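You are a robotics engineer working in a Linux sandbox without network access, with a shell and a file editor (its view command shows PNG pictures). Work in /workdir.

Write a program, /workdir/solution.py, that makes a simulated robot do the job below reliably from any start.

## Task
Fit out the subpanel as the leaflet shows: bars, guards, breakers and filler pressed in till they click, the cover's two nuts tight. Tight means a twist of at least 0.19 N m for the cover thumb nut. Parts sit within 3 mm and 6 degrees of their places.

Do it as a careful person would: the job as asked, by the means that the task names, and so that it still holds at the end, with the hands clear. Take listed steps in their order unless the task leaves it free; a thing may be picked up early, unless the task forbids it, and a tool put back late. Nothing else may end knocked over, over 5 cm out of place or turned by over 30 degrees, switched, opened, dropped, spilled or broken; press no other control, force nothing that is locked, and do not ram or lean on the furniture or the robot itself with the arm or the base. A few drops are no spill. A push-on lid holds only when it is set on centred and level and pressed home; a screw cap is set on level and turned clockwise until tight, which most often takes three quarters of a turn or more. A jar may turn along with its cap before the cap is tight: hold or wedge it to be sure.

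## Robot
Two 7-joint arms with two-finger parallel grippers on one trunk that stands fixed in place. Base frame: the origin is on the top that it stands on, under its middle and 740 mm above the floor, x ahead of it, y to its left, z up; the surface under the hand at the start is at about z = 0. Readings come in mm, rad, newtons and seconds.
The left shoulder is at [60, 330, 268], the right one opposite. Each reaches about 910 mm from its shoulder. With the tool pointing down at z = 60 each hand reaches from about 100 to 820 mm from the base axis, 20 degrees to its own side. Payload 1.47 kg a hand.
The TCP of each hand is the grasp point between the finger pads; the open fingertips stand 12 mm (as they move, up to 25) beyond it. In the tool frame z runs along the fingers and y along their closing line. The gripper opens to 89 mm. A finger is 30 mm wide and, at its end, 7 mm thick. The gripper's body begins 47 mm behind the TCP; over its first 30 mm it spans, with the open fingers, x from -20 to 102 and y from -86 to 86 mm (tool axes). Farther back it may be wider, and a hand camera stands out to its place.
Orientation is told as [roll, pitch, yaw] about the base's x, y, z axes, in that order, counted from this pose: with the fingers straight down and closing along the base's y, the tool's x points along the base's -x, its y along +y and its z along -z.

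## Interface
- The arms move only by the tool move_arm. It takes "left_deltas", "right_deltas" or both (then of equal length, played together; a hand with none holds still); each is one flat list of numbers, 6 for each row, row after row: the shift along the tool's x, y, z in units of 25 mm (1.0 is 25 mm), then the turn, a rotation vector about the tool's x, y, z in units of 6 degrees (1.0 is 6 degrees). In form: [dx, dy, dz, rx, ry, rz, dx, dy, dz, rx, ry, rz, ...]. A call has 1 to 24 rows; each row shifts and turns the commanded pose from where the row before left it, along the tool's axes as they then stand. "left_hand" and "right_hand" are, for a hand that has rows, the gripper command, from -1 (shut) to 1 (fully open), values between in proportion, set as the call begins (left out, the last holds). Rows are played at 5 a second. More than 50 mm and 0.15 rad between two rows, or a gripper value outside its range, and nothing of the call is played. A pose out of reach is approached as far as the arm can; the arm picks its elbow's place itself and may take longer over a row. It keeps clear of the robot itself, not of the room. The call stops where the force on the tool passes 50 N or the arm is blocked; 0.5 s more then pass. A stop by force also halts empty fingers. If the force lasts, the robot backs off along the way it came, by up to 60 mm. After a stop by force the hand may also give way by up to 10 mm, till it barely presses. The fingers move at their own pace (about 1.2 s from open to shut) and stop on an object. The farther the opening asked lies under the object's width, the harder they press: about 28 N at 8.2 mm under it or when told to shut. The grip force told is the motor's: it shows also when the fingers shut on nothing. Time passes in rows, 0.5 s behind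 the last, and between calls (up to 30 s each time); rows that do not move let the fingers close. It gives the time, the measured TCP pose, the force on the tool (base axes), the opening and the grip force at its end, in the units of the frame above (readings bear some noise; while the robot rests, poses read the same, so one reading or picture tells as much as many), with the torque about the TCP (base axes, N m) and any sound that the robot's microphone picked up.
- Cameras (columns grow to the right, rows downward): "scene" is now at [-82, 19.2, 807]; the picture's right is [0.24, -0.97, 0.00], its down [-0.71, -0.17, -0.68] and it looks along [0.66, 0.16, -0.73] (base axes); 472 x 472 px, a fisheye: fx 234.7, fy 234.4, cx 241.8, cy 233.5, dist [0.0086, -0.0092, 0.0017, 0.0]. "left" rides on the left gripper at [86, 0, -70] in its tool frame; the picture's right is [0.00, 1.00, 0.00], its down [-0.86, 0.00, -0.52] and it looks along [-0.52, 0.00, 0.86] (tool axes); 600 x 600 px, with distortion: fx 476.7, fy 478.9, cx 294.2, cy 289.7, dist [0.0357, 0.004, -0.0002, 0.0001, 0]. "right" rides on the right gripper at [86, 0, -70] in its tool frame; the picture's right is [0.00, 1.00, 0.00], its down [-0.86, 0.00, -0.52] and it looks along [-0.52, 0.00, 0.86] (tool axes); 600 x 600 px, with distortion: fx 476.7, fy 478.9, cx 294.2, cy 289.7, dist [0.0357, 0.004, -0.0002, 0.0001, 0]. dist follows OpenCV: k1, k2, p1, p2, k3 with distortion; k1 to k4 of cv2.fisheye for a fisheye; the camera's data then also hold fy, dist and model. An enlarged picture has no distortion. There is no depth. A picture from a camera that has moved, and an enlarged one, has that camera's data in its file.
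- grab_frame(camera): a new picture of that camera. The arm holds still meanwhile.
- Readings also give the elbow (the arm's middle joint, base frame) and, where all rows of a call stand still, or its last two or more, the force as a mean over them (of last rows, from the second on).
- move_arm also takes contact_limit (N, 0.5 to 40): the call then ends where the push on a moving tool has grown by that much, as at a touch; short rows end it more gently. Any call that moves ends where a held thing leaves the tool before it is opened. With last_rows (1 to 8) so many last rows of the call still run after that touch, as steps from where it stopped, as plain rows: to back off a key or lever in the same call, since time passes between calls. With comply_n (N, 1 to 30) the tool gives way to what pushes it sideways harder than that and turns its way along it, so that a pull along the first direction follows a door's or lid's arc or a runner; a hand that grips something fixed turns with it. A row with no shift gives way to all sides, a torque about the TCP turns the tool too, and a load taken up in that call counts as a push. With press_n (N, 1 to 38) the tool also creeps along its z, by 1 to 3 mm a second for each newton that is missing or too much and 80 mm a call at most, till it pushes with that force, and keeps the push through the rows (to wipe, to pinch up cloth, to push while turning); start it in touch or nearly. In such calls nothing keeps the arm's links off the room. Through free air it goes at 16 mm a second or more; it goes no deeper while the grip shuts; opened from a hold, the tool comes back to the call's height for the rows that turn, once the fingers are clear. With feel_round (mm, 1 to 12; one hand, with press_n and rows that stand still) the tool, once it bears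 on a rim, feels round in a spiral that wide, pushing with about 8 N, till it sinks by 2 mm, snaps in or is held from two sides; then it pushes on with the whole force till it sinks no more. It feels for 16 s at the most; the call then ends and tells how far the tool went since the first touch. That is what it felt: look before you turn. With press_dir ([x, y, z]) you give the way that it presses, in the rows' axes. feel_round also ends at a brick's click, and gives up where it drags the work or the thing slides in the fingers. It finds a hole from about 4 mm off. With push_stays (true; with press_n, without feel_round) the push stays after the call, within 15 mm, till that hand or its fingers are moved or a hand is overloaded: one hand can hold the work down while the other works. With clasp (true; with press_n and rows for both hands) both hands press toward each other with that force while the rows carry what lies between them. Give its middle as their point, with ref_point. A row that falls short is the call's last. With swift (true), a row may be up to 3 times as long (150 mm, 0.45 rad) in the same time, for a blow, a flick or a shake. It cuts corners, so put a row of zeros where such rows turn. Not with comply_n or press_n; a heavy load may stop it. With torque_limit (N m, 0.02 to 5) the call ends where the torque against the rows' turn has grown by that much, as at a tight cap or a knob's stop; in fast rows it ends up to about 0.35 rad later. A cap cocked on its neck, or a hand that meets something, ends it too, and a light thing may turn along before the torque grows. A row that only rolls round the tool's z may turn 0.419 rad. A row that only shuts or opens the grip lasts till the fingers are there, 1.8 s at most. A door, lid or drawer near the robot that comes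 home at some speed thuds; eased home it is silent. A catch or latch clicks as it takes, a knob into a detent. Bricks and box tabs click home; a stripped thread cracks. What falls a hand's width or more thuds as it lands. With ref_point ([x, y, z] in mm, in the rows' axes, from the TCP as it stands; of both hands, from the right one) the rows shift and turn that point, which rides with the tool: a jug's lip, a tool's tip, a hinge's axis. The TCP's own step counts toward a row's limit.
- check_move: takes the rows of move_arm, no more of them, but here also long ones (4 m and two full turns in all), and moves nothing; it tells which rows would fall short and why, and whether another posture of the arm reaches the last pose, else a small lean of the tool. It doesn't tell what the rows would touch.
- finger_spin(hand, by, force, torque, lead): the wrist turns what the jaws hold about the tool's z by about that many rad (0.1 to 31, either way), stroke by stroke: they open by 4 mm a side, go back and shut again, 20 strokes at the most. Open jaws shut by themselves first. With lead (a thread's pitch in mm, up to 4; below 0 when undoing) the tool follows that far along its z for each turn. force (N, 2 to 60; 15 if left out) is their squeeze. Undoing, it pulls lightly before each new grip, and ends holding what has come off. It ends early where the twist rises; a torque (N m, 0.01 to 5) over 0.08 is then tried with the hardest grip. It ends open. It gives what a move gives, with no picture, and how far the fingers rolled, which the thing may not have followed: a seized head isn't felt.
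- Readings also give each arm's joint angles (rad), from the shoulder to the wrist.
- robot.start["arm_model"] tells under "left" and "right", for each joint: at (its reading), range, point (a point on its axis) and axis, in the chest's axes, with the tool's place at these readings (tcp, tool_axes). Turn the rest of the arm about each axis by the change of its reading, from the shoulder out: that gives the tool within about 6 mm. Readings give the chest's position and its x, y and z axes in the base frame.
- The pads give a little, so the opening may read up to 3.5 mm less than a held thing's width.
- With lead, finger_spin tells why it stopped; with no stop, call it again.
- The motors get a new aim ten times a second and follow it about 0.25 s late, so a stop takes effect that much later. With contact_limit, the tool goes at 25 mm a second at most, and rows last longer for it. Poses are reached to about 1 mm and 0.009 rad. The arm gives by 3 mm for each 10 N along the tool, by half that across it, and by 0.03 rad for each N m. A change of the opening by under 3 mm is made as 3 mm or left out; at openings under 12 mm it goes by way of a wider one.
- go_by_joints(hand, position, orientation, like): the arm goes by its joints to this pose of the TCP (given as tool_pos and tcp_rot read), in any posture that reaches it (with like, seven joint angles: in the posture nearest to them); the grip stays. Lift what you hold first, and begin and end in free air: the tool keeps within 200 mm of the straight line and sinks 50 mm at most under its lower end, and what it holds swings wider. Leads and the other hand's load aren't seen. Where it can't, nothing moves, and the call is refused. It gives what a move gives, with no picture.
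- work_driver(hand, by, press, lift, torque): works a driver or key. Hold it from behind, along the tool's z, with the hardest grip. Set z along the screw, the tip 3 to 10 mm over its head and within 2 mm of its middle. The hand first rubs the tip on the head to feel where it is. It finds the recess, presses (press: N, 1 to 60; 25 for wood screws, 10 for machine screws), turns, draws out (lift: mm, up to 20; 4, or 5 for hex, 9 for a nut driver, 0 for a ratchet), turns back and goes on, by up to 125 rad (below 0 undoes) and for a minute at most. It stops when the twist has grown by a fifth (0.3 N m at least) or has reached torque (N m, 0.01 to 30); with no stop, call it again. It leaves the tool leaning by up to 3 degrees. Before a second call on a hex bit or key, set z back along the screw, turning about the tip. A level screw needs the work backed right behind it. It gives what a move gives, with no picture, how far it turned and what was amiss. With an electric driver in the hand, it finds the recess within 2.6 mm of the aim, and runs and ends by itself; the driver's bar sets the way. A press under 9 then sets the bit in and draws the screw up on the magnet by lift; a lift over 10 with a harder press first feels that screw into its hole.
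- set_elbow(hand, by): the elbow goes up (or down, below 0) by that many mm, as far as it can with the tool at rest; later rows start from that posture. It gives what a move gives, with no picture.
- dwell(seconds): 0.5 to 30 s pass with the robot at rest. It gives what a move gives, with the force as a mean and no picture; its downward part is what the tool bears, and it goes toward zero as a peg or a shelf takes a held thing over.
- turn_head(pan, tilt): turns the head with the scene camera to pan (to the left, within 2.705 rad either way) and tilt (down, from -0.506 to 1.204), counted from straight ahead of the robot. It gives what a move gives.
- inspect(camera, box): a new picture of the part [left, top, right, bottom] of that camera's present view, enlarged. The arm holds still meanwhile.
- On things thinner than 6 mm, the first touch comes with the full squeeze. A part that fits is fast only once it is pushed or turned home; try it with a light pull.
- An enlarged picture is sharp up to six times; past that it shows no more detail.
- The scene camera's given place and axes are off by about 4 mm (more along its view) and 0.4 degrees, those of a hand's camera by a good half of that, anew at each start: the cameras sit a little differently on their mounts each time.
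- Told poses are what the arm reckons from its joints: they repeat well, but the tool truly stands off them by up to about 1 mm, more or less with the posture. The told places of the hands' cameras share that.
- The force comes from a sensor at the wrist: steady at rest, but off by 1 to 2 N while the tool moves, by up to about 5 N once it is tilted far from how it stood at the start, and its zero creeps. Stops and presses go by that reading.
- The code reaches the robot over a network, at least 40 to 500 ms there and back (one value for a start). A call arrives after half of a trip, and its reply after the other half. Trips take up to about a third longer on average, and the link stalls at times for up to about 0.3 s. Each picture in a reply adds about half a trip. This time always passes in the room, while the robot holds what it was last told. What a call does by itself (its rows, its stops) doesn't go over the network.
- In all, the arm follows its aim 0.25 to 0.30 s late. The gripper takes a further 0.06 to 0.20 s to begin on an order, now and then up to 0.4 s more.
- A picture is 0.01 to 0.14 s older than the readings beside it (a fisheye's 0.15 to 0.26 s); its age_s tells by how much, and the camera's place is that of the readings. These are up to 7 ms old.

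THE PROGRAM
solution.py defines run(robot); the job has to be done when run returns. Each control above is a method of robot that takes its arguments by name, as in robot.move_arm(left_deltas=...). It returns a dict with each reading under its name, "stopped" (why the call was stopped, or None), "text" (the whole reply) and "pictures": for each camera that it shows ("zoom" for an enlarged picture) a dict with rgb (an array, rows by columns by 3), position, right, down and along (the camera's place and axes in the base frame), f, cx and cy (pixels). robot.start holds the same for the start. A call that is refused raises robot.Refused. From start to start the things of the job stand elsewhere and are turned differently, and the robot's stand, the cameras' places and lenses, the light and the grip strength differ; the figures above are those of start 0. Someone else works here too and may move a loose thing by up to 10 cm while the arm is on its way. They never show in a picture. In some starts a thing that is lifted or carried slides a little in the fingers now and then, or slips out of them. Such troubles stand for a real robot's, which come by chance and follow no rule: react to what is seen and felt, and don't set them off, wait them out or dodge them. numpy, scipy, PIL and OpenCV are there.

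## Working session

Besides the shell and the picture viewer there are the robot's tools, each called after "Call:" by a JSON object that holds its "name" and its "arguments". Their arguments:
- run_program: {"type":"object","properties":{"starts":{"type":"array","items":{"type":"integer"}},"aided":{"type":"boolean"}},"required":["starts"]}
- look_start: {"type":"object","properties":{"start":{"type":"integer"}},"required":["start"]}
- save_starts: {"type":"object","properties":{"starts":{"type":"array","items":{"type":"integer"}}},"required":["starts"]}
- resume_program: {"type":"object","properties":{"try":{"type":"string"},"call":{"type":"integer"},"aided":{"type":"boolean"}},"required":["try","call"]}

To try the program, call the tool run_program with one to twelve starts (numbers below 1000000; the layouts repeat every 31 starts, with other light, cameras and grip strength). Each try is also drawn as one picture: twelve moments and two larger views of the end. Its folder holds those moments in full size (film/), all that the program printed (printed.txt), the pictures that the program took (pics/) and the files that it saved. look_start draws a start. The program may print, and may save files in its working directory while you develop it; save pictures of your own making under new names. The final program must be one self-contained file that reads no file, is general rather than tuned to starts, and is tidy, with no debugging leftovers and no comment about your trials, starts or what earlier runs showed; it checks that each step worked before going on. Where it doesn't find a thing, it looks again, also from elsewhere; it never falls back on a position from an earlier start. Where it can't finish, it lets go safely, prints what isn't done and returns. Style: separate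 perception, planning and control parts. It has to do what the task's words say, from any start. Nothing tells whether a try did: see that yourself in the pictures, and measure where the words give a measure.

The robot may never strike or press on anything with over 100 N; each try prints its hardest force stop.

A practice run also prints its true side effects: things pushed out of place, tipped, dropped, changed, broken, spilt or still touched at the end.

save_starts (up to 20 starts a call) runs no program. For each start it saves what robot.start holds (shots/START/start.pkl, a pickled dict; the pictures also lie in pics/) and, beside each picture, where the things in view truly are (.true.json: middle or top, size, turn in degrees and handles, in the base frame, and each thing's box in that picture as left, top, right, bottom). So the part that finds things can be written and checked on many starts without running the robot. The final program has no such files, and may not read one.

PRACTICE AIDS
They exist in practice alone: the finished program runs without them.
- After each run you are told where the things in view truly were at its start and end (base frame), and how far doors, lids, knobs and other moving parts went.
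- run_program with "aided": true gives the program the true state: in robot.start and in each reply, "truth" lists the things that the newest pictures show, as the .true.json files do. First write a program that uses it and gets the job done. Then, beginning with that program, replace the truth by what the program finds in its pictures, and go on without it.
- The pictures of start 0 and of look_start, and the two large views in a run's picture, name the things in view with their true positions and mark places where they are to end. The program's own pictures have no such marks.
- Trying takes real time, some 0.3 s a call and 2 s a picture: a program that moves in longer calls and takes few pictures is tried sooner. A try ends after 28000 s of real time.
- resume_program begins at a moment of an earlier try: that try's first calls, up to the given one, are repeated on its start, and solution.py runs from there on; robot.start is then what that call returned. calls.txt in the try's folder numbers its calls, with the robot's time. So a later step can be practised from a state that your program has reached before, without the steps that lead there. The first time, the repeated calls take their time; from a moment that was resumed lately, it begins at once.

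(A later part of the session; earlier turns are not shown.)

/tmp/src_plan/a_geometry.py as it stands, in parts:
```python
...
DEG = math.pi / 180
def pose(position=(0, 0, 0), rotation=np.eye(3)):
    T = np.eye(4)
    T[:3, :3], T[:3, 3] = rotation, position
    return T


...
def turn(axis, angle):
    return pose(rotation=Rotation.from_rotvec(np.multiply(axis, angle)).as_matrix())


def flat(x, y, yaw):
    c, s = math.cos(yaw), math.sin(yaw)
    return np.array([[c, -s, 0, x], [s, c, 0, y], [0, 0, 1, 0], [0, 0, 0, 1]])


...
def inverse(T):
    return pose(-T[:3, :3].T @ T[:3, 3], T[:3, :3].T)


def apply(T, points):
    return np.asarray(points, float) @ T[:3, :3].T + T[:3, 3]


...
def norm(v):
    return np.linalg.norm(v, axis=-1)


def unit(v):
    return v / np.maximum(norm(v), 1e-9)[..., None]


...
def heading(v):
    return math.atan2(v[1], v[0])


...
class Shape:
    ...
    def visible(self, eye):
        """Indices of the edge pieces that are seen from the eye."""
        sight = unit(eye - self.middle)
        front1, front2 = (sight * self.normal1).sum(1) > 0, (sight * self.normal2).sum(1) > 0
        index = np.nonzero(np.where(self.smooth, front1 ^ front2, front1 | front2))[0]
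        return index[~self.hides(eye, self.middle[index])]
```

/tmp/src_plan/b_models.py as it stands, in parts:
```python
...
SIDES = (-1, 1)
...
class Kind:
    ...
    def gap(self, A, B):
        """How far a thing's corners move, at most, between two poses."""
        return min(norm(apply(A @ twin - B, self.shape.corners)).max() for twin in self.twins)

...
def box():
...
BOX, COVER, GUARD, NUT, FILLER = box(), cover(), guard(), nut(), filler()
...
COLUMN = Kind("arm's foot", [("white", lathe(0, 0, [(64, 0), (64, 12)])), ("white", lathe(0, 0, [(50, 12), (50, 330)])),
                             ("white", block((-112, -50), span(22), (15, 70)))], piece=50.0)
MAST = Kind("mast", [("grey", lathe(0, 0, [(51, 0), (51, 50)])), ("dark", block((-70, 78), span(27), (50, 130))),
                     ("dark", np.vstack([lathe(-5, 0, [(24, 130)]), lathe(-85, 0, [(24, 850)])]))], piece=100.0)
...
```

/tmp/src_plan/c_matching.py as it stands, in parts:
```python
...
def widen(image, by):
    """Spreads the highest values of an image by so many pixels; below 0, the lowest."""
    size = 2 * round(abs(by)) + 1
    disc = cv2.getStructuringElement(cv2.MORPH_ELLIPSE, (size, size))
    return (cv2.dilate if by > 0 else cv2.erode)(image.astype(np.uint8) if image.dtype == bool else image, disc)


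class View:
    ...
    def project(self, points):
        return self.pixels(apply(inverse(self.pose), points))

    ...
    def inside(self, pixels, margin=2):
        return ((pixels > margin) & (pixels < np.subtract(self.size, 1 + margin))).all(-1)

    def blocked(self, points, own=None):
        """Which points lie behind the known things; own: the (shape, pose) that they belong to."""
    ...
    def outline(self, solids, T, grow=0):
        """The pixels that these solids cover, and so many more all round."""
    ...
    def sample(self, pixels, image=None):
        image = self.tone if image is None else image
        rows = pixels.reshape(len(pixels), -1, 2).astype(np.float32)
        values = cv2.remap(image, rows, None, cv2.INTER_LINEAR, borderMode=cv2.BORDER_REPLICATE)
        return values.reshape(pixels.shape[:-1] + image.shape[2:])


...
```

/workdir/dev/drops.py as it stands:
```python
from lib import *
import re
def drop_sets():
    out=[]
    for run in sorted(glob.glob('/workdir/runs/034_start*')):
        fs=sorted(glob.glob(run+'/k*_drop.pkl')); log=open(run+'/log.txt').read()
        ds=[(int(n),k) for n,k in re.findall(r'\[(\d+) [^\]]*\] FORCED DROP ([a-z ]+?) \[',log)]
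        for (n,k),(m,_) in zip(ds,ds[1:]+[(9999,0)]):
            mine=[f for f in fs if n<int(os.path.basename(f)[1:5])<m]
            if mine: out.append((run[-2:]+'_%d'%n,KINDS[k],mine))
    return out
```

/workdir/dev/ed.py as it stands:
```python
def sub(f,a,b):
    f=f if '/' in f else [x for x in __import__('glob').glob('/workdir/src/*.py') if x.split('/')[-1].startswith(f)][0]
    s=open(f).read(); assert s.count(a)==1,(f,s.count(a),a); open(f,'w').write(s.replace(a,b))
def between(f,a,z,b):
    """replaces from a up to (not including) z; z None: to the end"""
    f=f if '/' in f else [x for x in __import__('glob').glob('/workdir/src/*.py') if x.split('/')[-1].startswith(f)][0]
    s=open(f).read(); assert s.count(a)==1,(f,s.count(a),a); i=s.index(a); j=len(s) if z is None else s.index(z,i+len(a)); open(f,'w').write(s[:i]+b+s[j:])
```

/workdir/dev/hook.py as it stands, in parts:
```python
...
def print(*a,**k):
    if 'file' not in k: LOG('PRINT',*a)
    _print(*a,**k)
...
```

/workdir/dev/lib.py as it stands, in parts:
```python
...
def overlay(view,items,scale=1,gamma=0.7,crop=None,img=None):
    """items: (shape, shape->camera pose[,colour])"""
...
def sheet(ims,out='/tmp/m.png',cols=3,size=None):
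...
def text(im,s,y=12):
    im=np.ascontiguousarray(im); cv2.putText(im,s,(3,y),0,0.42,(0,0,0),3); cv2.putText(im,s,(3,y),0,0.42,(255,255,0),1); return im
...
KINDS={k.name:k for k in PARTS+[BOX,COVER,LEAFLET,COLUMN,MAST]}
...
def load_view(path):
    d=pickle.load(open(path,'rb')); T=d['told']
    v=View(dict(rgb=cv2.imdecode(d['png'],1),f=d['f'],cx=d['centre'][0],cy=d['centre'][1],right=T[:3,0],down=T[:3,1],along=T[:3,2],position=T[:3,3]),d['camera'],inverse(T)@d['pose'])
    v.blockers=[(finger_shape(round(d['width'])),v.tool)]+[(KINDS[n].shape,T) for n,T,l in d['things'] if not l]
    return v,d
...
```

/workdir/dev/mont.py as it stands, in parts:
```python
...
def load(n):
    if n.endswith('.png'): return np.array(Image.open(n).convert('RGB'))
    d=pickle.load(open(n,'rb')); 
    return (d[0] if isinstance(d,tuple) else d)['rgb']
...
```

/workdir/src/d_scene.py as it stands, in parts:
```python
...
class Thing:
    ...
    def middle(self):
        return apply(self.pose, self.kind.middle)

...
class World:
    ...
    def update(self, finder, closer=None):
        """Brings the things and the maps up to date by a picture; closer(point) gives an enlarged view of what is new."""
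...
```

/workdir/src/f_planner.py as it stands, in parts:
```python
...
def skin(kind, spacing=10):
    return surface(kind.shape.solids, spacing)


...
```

```bash
cd /workdir; cat > src/d_tumbled.py <<'E'

# =============================================================================
# Perception, part 3: a part that has tumbled into any pose, from several pictures
# =============================================================================

SLANTS = 12  # into how many directions the edges of a picture are sorted


def directions(count):
    """Unit vectors spread evenly over the sphere, from the top down."""
    z, angle = 1 - (2 * np.arange(count) + 1) / count, 2.39996 * np.arange(count)
    return np.column_stack([np.sqrt(1 - z ** 2) * np.cos(angle), np.sqrt(1 - z ** 2) * np.sin(angle), z])


def slant(runs):
    """The direction of lines in a picture, counted in slants."""
    return np.arctan2(runs[..., 1], runs[..., 0]) * (SLANTS / math.pi)


def pieces_in_view(view, kind, T):
    """The pixels of the middles of a thing's visible edge pieces, and from there to their ends."""
    index = kind.shape.visible(apply(inverse(T), view.pose[:3, 3]))
    points = apply(T, kind.shape.middle[index])
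    at = view.project(points)
    keep = view.inside(at) & ~view.blocked(points, (kind.shape, T))
    return at[keep], (view.project(points + kind.shape.half[index] @ T[:3, :3].T) - at)[keep]


def new_edges(view, things):
    """For each slant: how far each pixel is from an edge of about that slant that none of these things accounts for."""
    dx, dy = (cv2.Sobel(view.tone, cv2.CV_32F, *order, scale=1 / 8) for order in ((1, 0), (0, 1)))
    edges = cv2.Canny(np.int16(2e4 * dx), np.int16(2e4 * dy), 100, 200, L2gradient=True) > 0
    doubled = cv2.GaussianBlur(np.dstack([(dy * dy - dx * dx).sum(2), -2 * (dx * dy).sum(2)]), (0, 0), 1.5)
    slants = slant(doubled) / 2
    known = np.zeros((SLANTS,) + edges.shape, np.uint8)
    for thing in things:
        for at, run in zip(*pieces_in_view(view, thing.kind, thing.pose)):
            for k in range(-1, 2):
                cv2.line(known[(round(slant(run)) + k) % SLANTS], *np.rint([at - run, at + run]).astype(int).tolist(), 1, 3)
    edges &= np.take_along_axis(known, np.rint(slants[None]).astype(int) % SLANTS, 0)[0] == 0
    edges &= ~view.outline(view.blockers[0][0].solids, view.tool, 5)
    maps = []
    for k in range(SLANTS):
        _, labels, stats, _ = cv2.connectedComponentsWithStats(np.uint8(edges & (np.abs((slants - k + SLANTS / 2) % SLANTS - SLANTS / 2) < 1.2)))
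        maps.append(cv2.distanceTransform(np.uint8((labels == 0) | (stats[labels, cv2.CC_STAT_AREA] < 4)), cv2.DIST_L2, 3))
    return np.array(maps)


class Rummage:
    """Tries all turns and places of a thing round a point, on the edges that are new in several pictures."""

    def __init__(self, views, things, kind, point):
        self.views, self.things, self.kind = views, things, kind
        self.maps = [new_edges(view, things) for view in views]
        self.cell = max(3.0, kind.radius / 13)
        self.rim = math.ceil(kind.radius / self.cell)  # the cells round the space in which the thing's middle may lie
        wide, high = round(140 / self.cell) + self.rim, round(120 / self.cell) + self.rim
        self.grid = np.mgrid[-self.rim:high + 1, -wide:wide + 1, -wide:wide + 1][::-1].transpose(1, 2, 3, 0) * self.cell + (*point[:2], 0)
        self.lines = directions(240)[:120]
        self.evidence = self._gather()

    def _gather(self):
        """For each direction and each cell: how well the pictures bear out an edge there."""
        total = np.zeros((len(self.lines),) + self.grid.shape[:3], np.int16)
        coarse, size = self.grid[4::8, 4::8, 4::8], self.grid.shape[:3]
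        spread = np.ix_(*[np.minimum(np.arange(n) // 8, m - 1) for n, m in zip(size, coarse.shape)])
        for view, maps in zip(self.views, self.maps):
            near = np.exp(-0.5 * (maps / (0.8 * self.cell * view.f / view.pose[2, 3] * 1.2)) ** 2)
            near = np.int16(100 / len(self.views) * (near - near.mean(0))).reshape(SLANTS, -1)
            pixels = view.project(self.grid)
            index = np.rint(pixels).astype(np.int32) @ np.int32([1, view.size[0]]) * view.inside(pixels)
            near[:, 0] = 0
            for layer, line in zip(total, self.lines):
                slants = np.rint(slant(view.project(coarse + line) - view.project(coarse))).astype(np.int32) % SLANTS
                layer += near.take((slants * near.shape[1])[spread] + index)
        total[:, :self.rim - 1] = -50
        return np.where(total > 0, total * total // 100, total).reshape(len(total), -1)

    def guesses(self, most):
        """The poses whose edges, as seen from above, are borne out best."""
        kind, shape, size = self.kind, self.kind.shape, self.grid.shape[:3]
        strides = np.array([1, size[2], size[1] * size[2]])
        start = self.rim * strides.sum()
        inner = np.pad(np.zeros(np.subtract(size, 2 * self.rim), np.int16), self.rim, constant_values=-9999).ravel()[start:-start]
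        step, found = min(20 * DEG, 2.8 * self.cell / kind.radius), []
        for up in directions(round(4 * math.pi / step ** 2)):
            if heading(up) % (2 * math.pi) > max(2 * math.pi / kind.repeat, 1.0 * step):
                continue
            index = shape.visible(1e4 * up)
            points, runs = shape.middle[index] - kind.middle, unit(shape.half[index])
            keys = np.column_stack([np.floor(points / (3 * self.cell) + 0.37), np.abs(runs).argmax(1)])
            some = np.unique(keys, axis=0, return_index=True)[1]
            some = some[np.abs(runs[some] @ up) < 0.9]
            tilt = turn(unit(np.cross(up, Z)), math.acos(up[2]))
            for yaw in np.arange(0, 2 * math.pi - step / 2, step):
                T = flat(0, 0, yaw) @ tilt
                lines = np.abs(apply(T, runs[some]) @ self.lines.T).argmax(1)
                score = inner.copy()
                for line, offset in zip(lines, start + np.rint(apply(T, points[some]) / self.cell).astype(int) @ strides):
                    score += self.evidence[line, offset:offset + len(score)]
                best = score.argmax()
                found.append((score[best] / math.sqrt(len(some)), pose(self.grid.reshape(-1, 3)[start + best]) @ T @ pose(-kind.middle)))
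        poses = []
        for _, T in sorted(found, key=first, reverse=True)[:40 * most]:
            if len(poses) < most and all(kind.gap(T, other) > 0.5 * kind.radius for other in poses):
                poses.append(T)
        return poses
E
cat > dev/t_rum.py <<'E'
import sys; sys.path.insert(0,'/workdir/dev')
from drops import *
def load_set(fs):
    vs=[load_view(f) for f in fs]; d=vs[-1][1]
    things=[Thing(KINDS[n],T,l) for n,T,l in d['things']]
    truth={}
    for v,e in vs: truth.update({(o['name'],tuple(o['centre'])):o for o in e['truth']})
    return [v for v,_ in vs],things,list(truth.values()),d
E
export OMP_NUM_THREADS=1 OPENBLAS_NUM_THREADS=1; python3 - <<'E'
import sys; sys.path.insert(0,'dev')
from t_rum import *
S=drop_sets(); ims=[]
for i in (3,7,11,14,20,6):
    tag,kind,fs=S[i]; views,things,truth,d=load_set(fs); v=views[1]
    t0=time.time(); m=new_edges(v,things); print(time.time()-t0,d['about'],[ (o['name'],o['centre'],o['tilt']) for o in truth if kind.name.split()[-1] in o['name']])
    im=(255*(v.rgb/255.)**0.7).astype('uint8'); im[m.min(0)==0]=(255,0,255); ims.append(text(im,tag))
sheet(ims,'/tmp/m.png',3,600)
E
```

```text
0.3153369426727295 [289.35 418.92  40.  ] [('neutral bar', [272.0, 446.0, 27.0], 90), ('ground bar', [214.0, 375.0, 44.0], 0)]
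0.34082889556884766 [325.91  68.74  40.  ] [('main breaker', [343.0, -24.0, 55.0], 90), ('blue-handled breaker', [438.0, 264.0, 12.0], 90), ('red-handled breaker', [576.0, 493.0, 12.0], 90), ('red-handled breaker', [292.0, 255.0, 12.0], 90), ('blue-handled breaker', [367.0, 528.0, 12.0], 90)]
0.3435521125793457 [332.83 -20.26  40.  ] [('main breaker', [330.0, 36.0, 55.0], 0), ('blue-handled breaker', [378.0, -25.0, 60.0], 79), ('red-handled breaker', [299.0, 174.0, 12.0], 90), ('red-handled breaker', [220.0, -12.0, 37.0], 0), ('blue-handled breaker', [333.0, 401.0, 12.0], 90), ('ground fault breaker', [471.0, -7.0, 12.0], 90)]
0.3284590244293213 [ 328.66 -140.35   40.  ] [('main breaker', [330.0, -64.0, 55.0], 0), ('blue-handled breaker', [330.0, -102.0, 55.0], 0), ('red-handled breaker', [300.0, -140.0, 64.0], 71), ('red-handled breaker', [648.0, 316.0, 12.0], 90), ('blue-handled breaker', [330.0, -178.0, 55.0], 0), ('ground fault breaker', [121.0, 208.0, 12.0], 90)]
0.31570959091186523 [282.21 381.73  40.  ] [('filler plate', [251.0, 366.0, 88.0], 26)]
0.29661011695861816 [365.1  11.6  40. ] [('lug guard', [396.0, 30.0, 48.0], 0), ('lug guard', [409.0, -49.0, 15.0], 90)]
```

View /tmp/m.png

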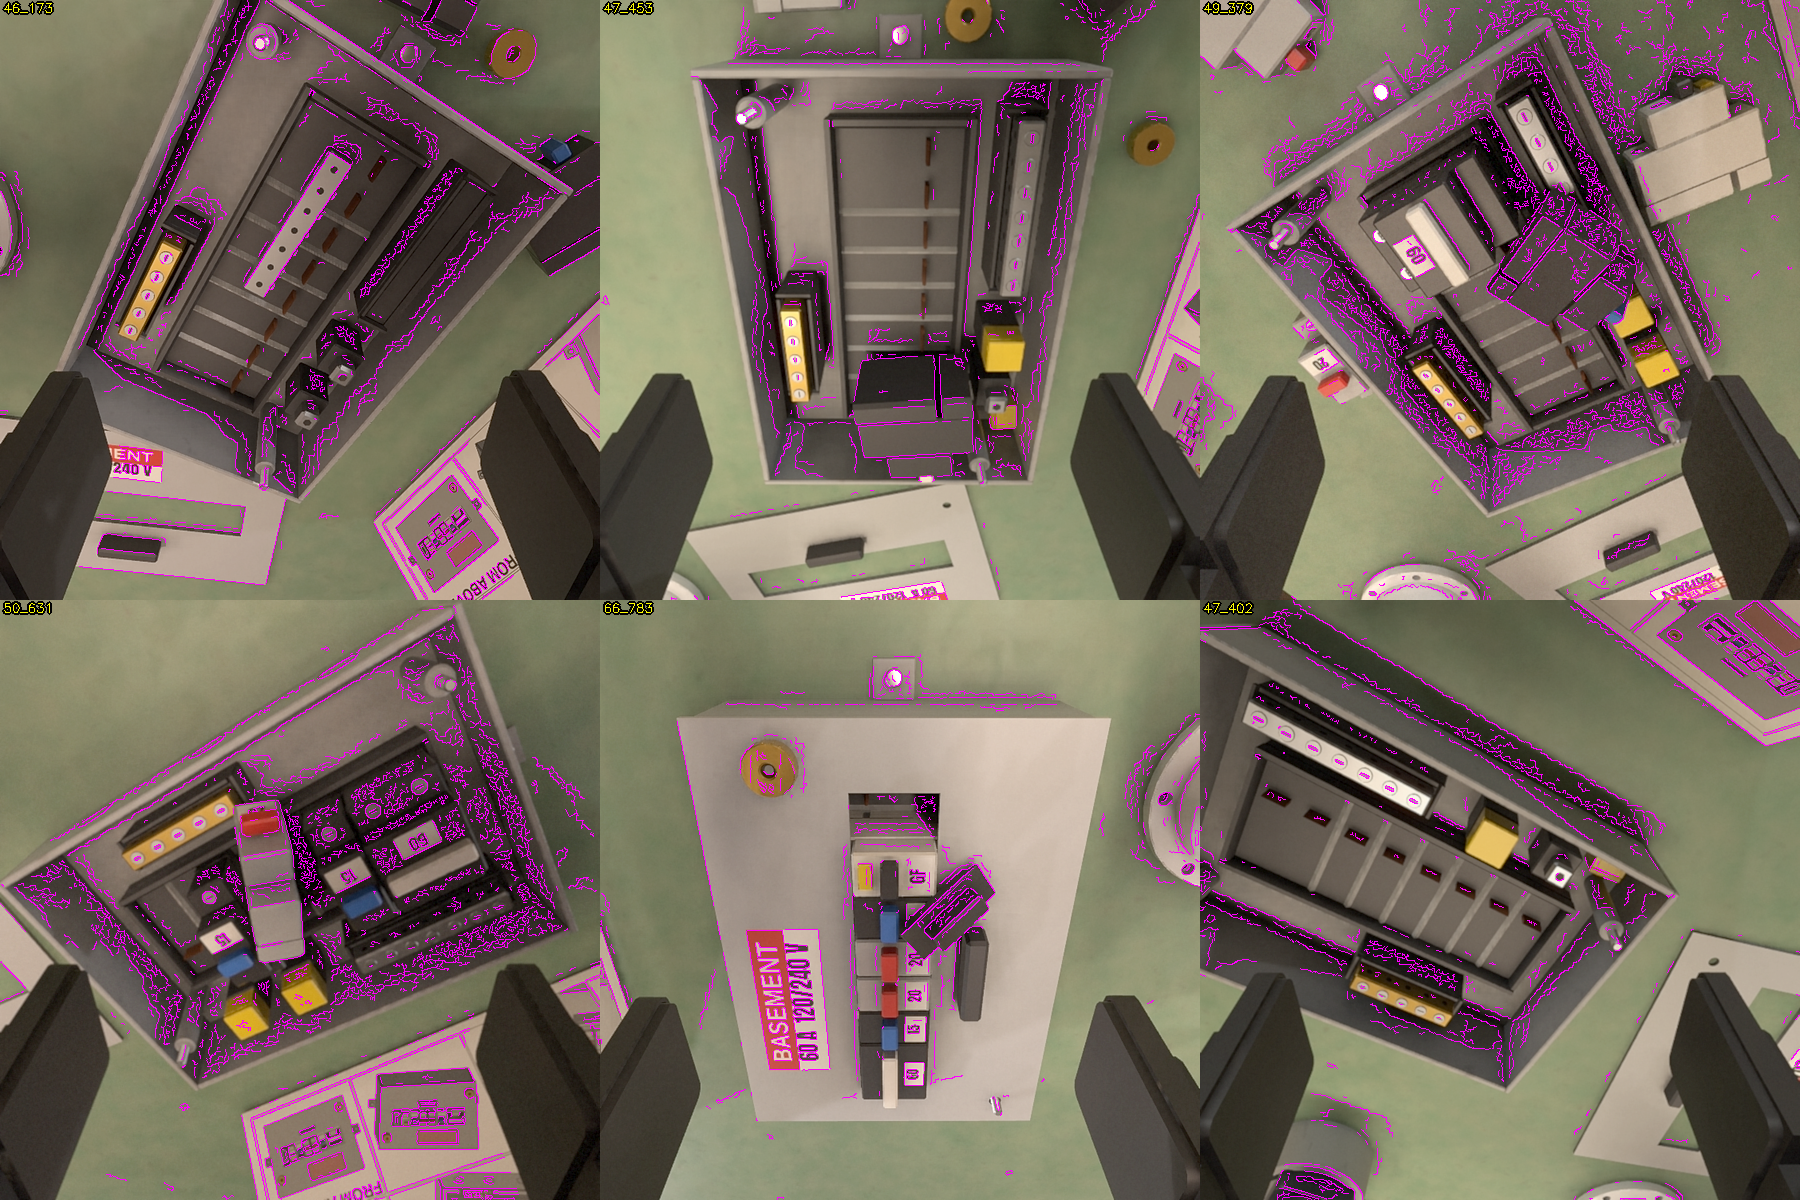

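```bash
cd /workdir; cat > /tmp/e3.py <<'E'
import sys; sys.path.insert(0,'/workdir/dev')
from ed import *
between('d_tum','def new_edges(','class Rummage','''def new_edges(view, things):
    """For each slant: how far each pixel is from a sharp edge of about that slant that none of these things accounts for."""
    known = np.tile(np.uint8(view.outline(view.blockers[0][0].solids, view.tool, 5)), (SLANTS, 1, 1))
    for thing in things:
        for at, run in zip(*pieces_in_view(view, thing.kind, thing.pose)):
            for k in range(-2, 3):
                cv2.line(known[(round(slant(run)) + k) % SLANTS], *np.rint([at - run, at + run]).astype(int).tolist(), 1, 3)
    pixels, (u, v) = np.mgrid[:view.size[0], :view.size[1]].T, np.mgrid[-7:8, -7:8][::-1]
    tone, slopes, crests = np.sqrt((view.rgb + np.float32(12)) / 255), [], []
    for angle in np.arange(SLANTS) * math.pi / SLANTS:
        across = np.array([-math.sin(angle), math.cos(angle)])
        depth = u * across[0] + v * across[1]
        kernel = depth * np.exp(-0.5 * (depth ** 2 + (u * across[1] - v * across[0]) ** 2 / 3 ** 2))
        slope = norm(cv2.filter2D(tone, -1, kernel / (kernel * depth).sum()))
        beside = [[view.sample(pixels + s * by * across, slope) for s in SIDES] for by in (1, 3)]
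        slopes.append(slope)
        crests.append((slope >= np.max(beside[0], 0)) & (slope - np.min(beside[1], 0) > 0.007))
    edges = np.array(crests) & (slopes > 0.8 * np.max(slopes, 0)) & (known == 0)
    return np.array([cv2.distanceTransform(np.uint8(~some), cv2.DIST_L2, 3) for some in edges])


''')
E
python3 /tmp/e3.py; cat > /tmp/v1.py <<'E'
import sys; sys.path.insert(0,'dev')
from t_rum import *
S=drop_sets(); ims=[]
for i in (3,7,11,14,20,6):
    tag,kind,fs=S[i]; views,things,truth,d=load_set(fs); v=views[1]
    t0=time.time(); m=new_edges(v,things); print(time.time()-t0)
    im=(255*(v.rgb/255.)**0.7).astype('uint8'); im[m.min(0)==0]=(255,0,255); ims.append(text(im,tag))
sheet(ims,'/tmp/m.png',3,600)
E
export OMP_NUM_THREADS=1 OPENBLAS_NUM_THREADS=1; python3 /tmp/v1.py; cat /tmp/plan1.txt
```

```text
1.0767037868499756
0.9456167221069336
1.0495481491088867
0.9895565509796143
1.042964220046997
1.1050090789794922
0 ground[2:-7>83/w16 ^0:52>-38/w13 F]11s neutral[2:-15>75/w16 ^F] guard[^0:7>7/w22 F] main[1:0>0/w72 0:-23>67/w72 F]17s red[^0:52>-38/w72 F] moves 26 63s
1 ground[2:-7>83/w16 0:-30>60/w13 F^]16s neutral[2:-7>83/w16 2:60>60/w13 F]14s main[4:-30>60/w73 0:-38>52/w50 F]9s red[^0:52>-38/w72 F] nut[^F] filler[^0:-7>-7/w24 F] moves 25 64s
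```

View /tmp/m.png

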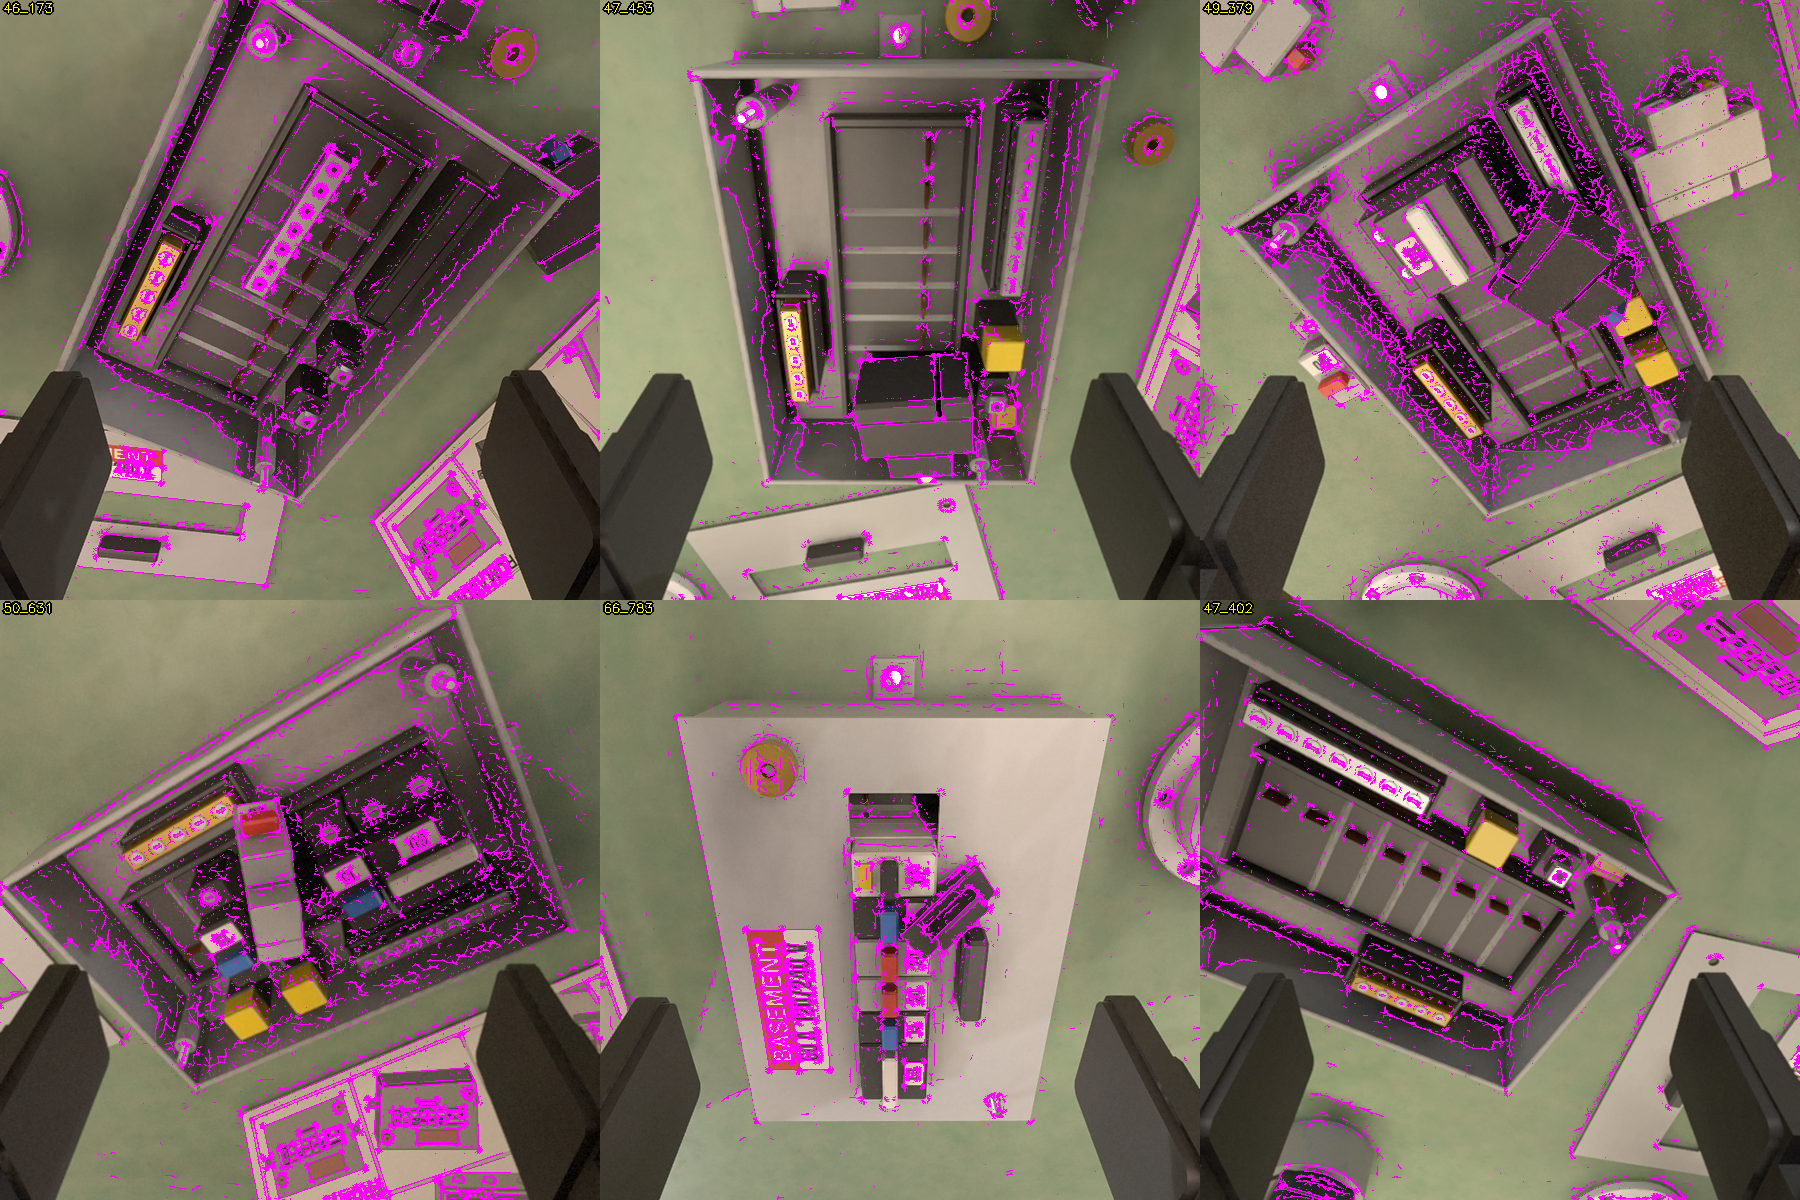

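```bash
cd /workdir; cat > /tmp/e3.py <<'E'
import sys; sys.path.insert(0,'/workdir/dev')
from ed import *
between('d_tum','''        slopes.append(slope)''','class Rummage','''        slopes.append(slope)
        crests.append((slope >= np.max(beside[0], 0)) * (slope - np.min(beside[1], 0)))
    grain = cv2.medianBlur(np.uint8(np.minimum(1e4 * np.min(slopes, 0), 255)), 21) / 1e4
    edges = (np.array(crests) > 0.003 + 3 * grain) & (slopes > 0.8 * np.max(slopes, 0)) & (slopes > 0.4 * widen(np.max(slopes, 0), 2))
    maps = []
    for some in edges & (known == 0):
        _, labels, stats, _ = cv2.connectedComponentsWithStats(np.uint8(some))
        maps.append(cv2.distanceTransform(np.uint8(~some | (stats[labels, 2:4].max(2) < 6)), cv2.DIST_L2, 3))
    return np.array(maps)


''')
sub('d_tum','np.sqrt((view.rgb + np.float32(12)) / 255)','np.sqrt((view.rgb + np.float32(20)) / 255)')
E
python3 /tmp/e3.py; export OMP_NUM_THREADS=1 OPENBLAS_NUM_THREADS=1; python3 /tmp/v1.py
```

```text
1.1987988948822021
1.1931211948394775
1.1709709167480469
1.4993236064910889
1.4562642574310303
1.0598993301391602
```

View /tmp/m.png

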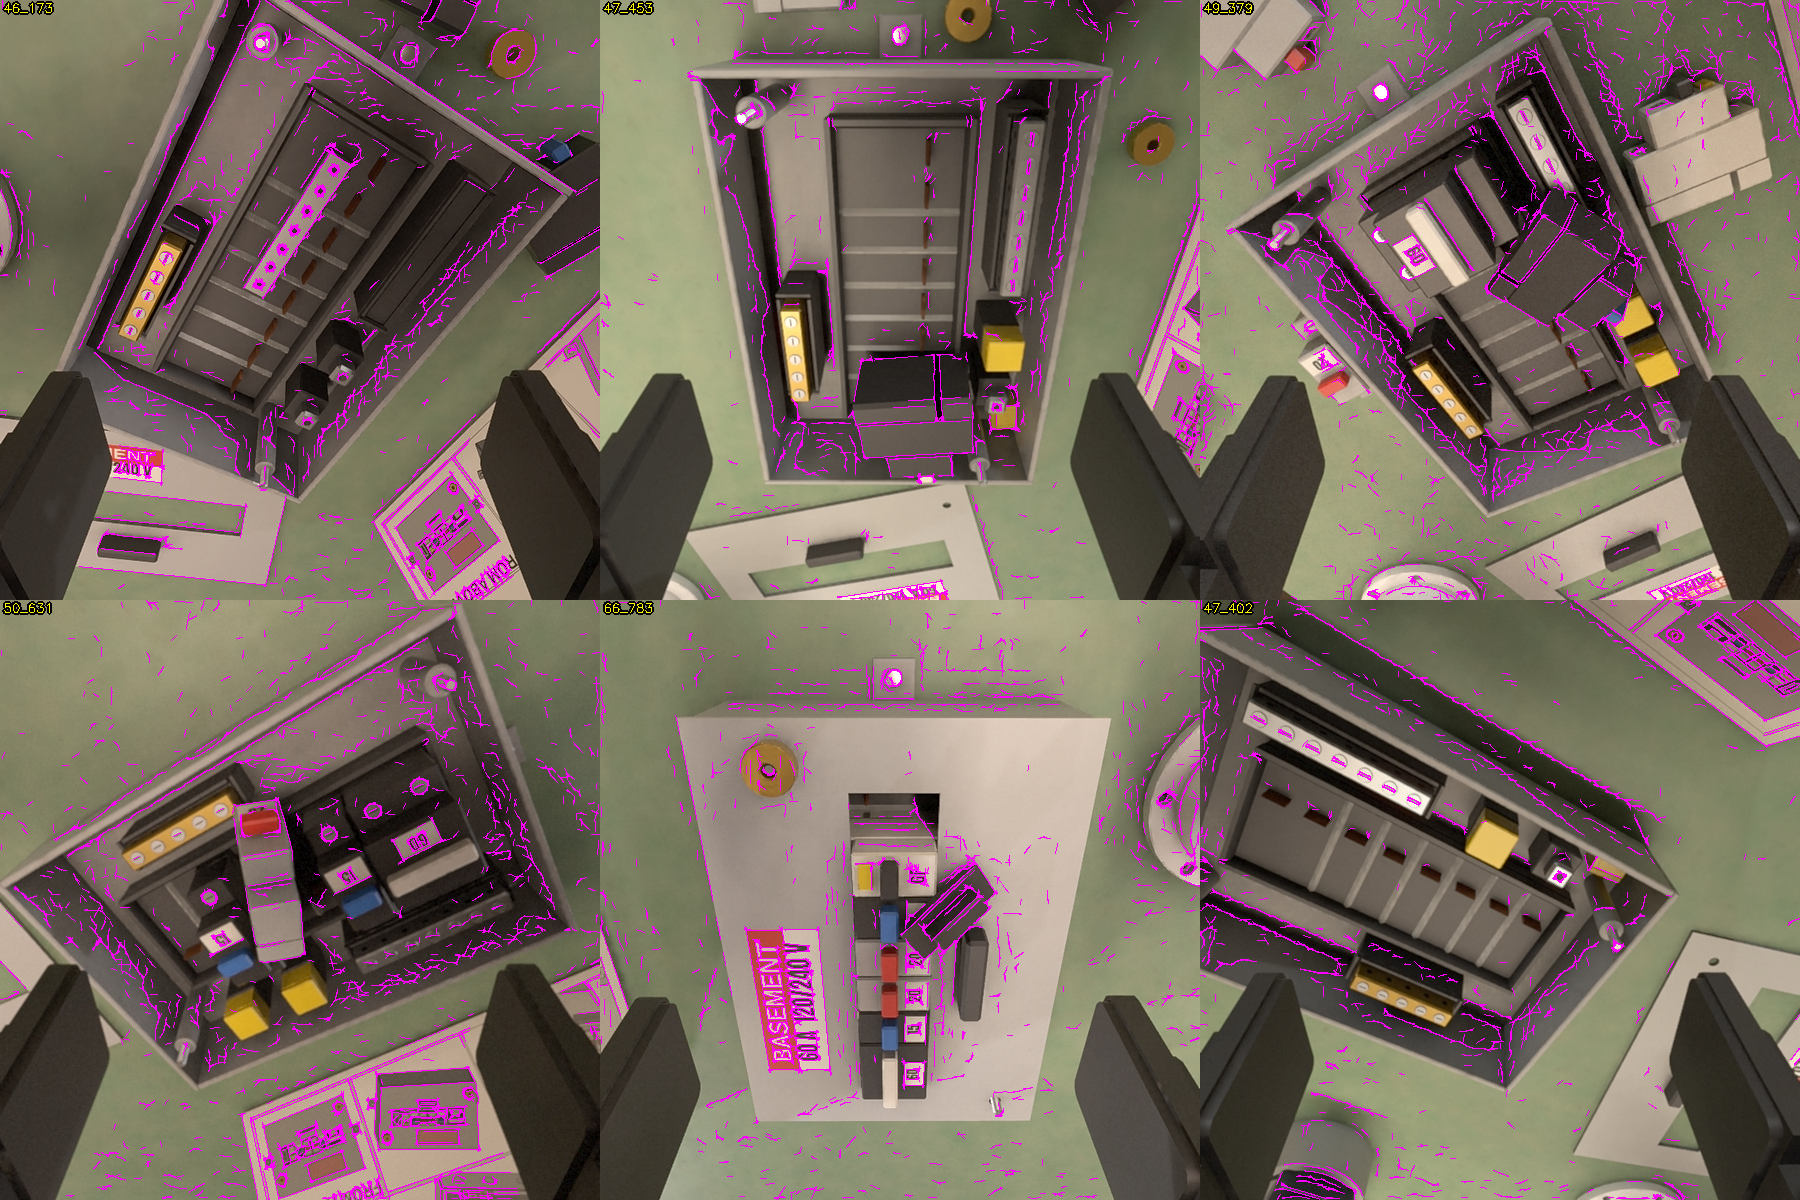

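```bash
cd /workdir; sed -i 's/> 0.003 + 3 \* grain/> 0.005 + 3.5 * grain/' src/d_tumbled.py; cat >> dev/t_rum.py <<'E'
NAMES={'guard':'lug guard','blue breaker':'blue-handled breaker','red breaker':'red-handled breaker','filler':'filler plate','cover':'subpanel cover'}
def targets(kind,truth,things):
    out=[]
    for o in truth:
        if o['name']==NAMES.get(kind.name,kind.name) or kind is NUT and 'nut' in o['name']:
            c=np.array(o['centre'])
            if not any(t.kind is kind and norm(t.middle-c)<8 for t in things): out.append((c,o['tilt']))
    return out
def coarse(i):
    tag,kind,fs=S[i]; views,things,truth,d=load_set(fs); box=[t for t in things if t.kind is BOX][0]
    tg=[t for t in targets(kind,truth,things) if norm((t[0]-box.middle)[:2])<200]
    t0=time.process_time(); R=Rummage(views,things,kind,box.middle); t1=time.process_time(); G=R.guesses(30); t2=time.process_time()
    hits=[(k,int(norm(apply(T,kind.middle)-c)),int(math.degrees(math.acos(T[2,2]))-tilt)) for k,T in enumerate(G) for c,tilt in tg if norm(apply(T,kind.middle)-c)<12]
    print(i,tag,kind.name,'%.0fs %.0fs'%(t1-t0,t2-t1),len(tg),hits[:5],flush=True)
    pickle.dump(G,open(f'/tmp/G{i}.pkl','wb'))
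S=drop_sets()
if __name__=='__main__':
    for i in sys.argv[2:]: globals()[sys.argv[1]](int(i))
E
export OMP_NUM_THREADS=1 OPENBLAS_NUM_THREADS=1; timeout 570 python3 dev/t_rum.py coarse $(seq 0 24)
```

```text
0 45_118 ground bar 11s 15s 1 [(6, 4, 18), (14, 2, 83), (16, 5, 156), (25, 5, 93)]
1 45_206 neutral bar 9s 6s 1 []
2 45_231 guard 10s 1s 1 [(0, 2, -67), (1, 4, -81), (2, 5, -20), (3, 3, -9), (4, 3, -5)]
3 46_173 neutral bar 9s 6s 1 [(16, 7, -11), (25, 5, 27)]
4 46_198 guard 10s 1s 1 [(0, 6, -86), (2, 4, -1), (3, 4, 0), (4, 5, -72), (5, 3, -72)]
5 46_223 guard 9s 1s 2 [(0, 4, 0), (1, 4, -86), (2, 4, -1), (3, 4, -1), (5, 3, -82)]
6 47_402 guard 11s 1s 1 [(0, 6, -82), (1, 3, -68), (2, 2, 2), (3, 6, -6), (6, 9, -50)]
7 47_453 main breaker 10s 13s 1 [(0, 8, -13), (1, 2, -3), (3, 11, -11), (4, 2, -5), (5, 11, -8)]
8 47_500 blue breaker 10s 16s 1 [(1, 2, 5), (2, 2, -1), (11, 4, -12), (25, 6, -14), (26, 5, 18)]
9 48_562 blue breaker 9s 15s 1 [(0, 2, 5), (1, 3, -1), (3, 6, -89), (4, 7, 3), (5, 3, 10)]
10 48_608 blue breaker 9s 16s 2 [(0, 2, 4), (1, 2, 2), (23, 11, 102), (25, 10, -31)]
11 49_379 blue breaker 9s 17s 1 [(0, 0, 4), (1, 0, 2), (8, 6, -64), (16, 5, -8), (20, 6, 29)]
12 49_429 blue breaker 10s 22s 2 [(0, 2, 1), (1, 3, 3), (7, 5, -14), (9, 9, -20), (10, 3, 11)]
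13 49_474 red breaker 12s 16s 1 [(4, 4, 2), (10, 1, 0)]
14 50_631 red breaker 12s 17s 1 [(0, 1, -1), (1, 2, 5), (4, 7, 95), (7, 8, 1), (10, 8, -54)]
15 50_681 red breaker 9s 16s 2 [(0, 3, -7), (1, 2, -5), (2, 3, 14), (3, 3, 5), (6, 9, 12)]
16 50_734 ground fault breaker 10s 16s 1 [(0, 1, -5), (2, 1, 3)]
17 51_632 ground fault breaker 11s 17s 1 [(0, 4, -11), (1, 3, -8), (6, 5, 26), (8, 6, 6), (14, 2, 19)]
18 56_655 cover 7s 2s 1 [(1, 4, 4), (2, 4, 8)]
19 66_754 nut 10s 0s 0 []
20 66_783 filler 11s 5s 1 [(4, 1, 13), (12, 5, -14), (14, 4, 19), (22, 7, 131), (25, 7, -8)]
21 71_733 filler 12s 5s 1 [(2, 3, 1), (4, 4, -90), (5, 4, -111), (7, 7, -106), (11, 4, -42)]
22 72_940 nut 11s 1s 1 [(0, 1, 7), (1, 4, 153), (2, 7, 153), (3, 7, 153), (4, 4, 153)]
23 72_965 nut 11s 1s 2 [(0, 1, 7), (1, 1, 7), (2, 4, 153), (3, 4, 153), (4, 4, 153)]
24 72_991 filler 10s 9s 1 [(1, 5, -111), (3, 5, -90), (4, 2, -1), (15, 6, -93), (17, 9, -42)]
```

```bash
cd /workdir; cat > /tmp/e3.py <<'E'
import sys; sys.path.insert(0,'/workdir/dev')
from ed import *
sub('d_tum','''        total[:, :self.rim - 1] = -50
        return np.where(total > 0, total * total // 100, total).reshape(len(total), -1)
''','''        total = np.where(total > 0, total * total // 100, total // 4)
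        taken = np.vstack([apply(thing.pose, skin(thing.kind, 3)) for thing in self.things if thing.kind not in (MAST, COLUMN)])
        taken = np.rint((np.vstack([taken, taken + 2 * Z]) - self.grid[0, 0, 0]) / self.cell).astype(int)[:, ::-1]
        total[(..., *taken[((taken >= 0) & (taken < size)).all(1)].T)] = -8
        total[:, :self.rim] = -30
        return total.reshape(len(total), -1)
''')
E
python3 /tmp/e3.py; export OMP_NUM_THREADS=1 OPENBLAS_NUM_THREADS=1; timeout 570 python3 dev/t_rum.py coarse 0 1 3 13 18 20 21 24;  python3 - <<'E'
import sys; sys.path.insert(0,'dev')
from t_rum import *
ims=[]
for i in (0,1,3):
    tag,kind,fs=S[i]; views,things,truth,d=load_set(fs); G=pickle.load(open(f'/tmp/G{i}.pkl','rb'))
    for v in views[:2]:
        ims.append(text(overlay(v,[(kind.shape,inverse(v.pose)@T,c) for T,c in zip(G,[(0,255,255),(255,0,255),(0,255,0),(255,0,0),(0,0,255),(255,255,255)])]),tag))
sheet(ims,'/tmp/m.png',3,600)
E
```

```text
0 45_118 ground bar 20s 40s 1 [(2, 5, 8), (4, 2, 83), (8, 4, 127), (27, 2, 79)]
1 45_206 neutral bar 11s 7s 1 [(6, 4, 27)]
3 46_173 neutral bar 10s 7s 1 [(1, 7, -2), (4, 5, 11)]
13 49_474 red breaker 11s 15s 1 [(3, 4, 2), (12, 3, 0)]
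18 56_655 cover 8s 2s 1 [(2, 11, 166), (3, 4, 4), (4, 9, 4)]
20 66_783 filler 13s 6s 1 [(0, 2, 13), (1, 4, 19), (2, 7, -8), (3, 4, 131), (4, 3, -14)]
21 71_733 filler 13s 5s 1 [(0, 2, 1), (1, 4, -111), (2, 6, -73), (3, 4, -42), (4, 4, -111)]
24 72_991 filler 10s 6s 1 [(0, 3, -111), (1, 9, -90), (2, 10, -90), (3, 3, 8), (4, 1, -1)]
```

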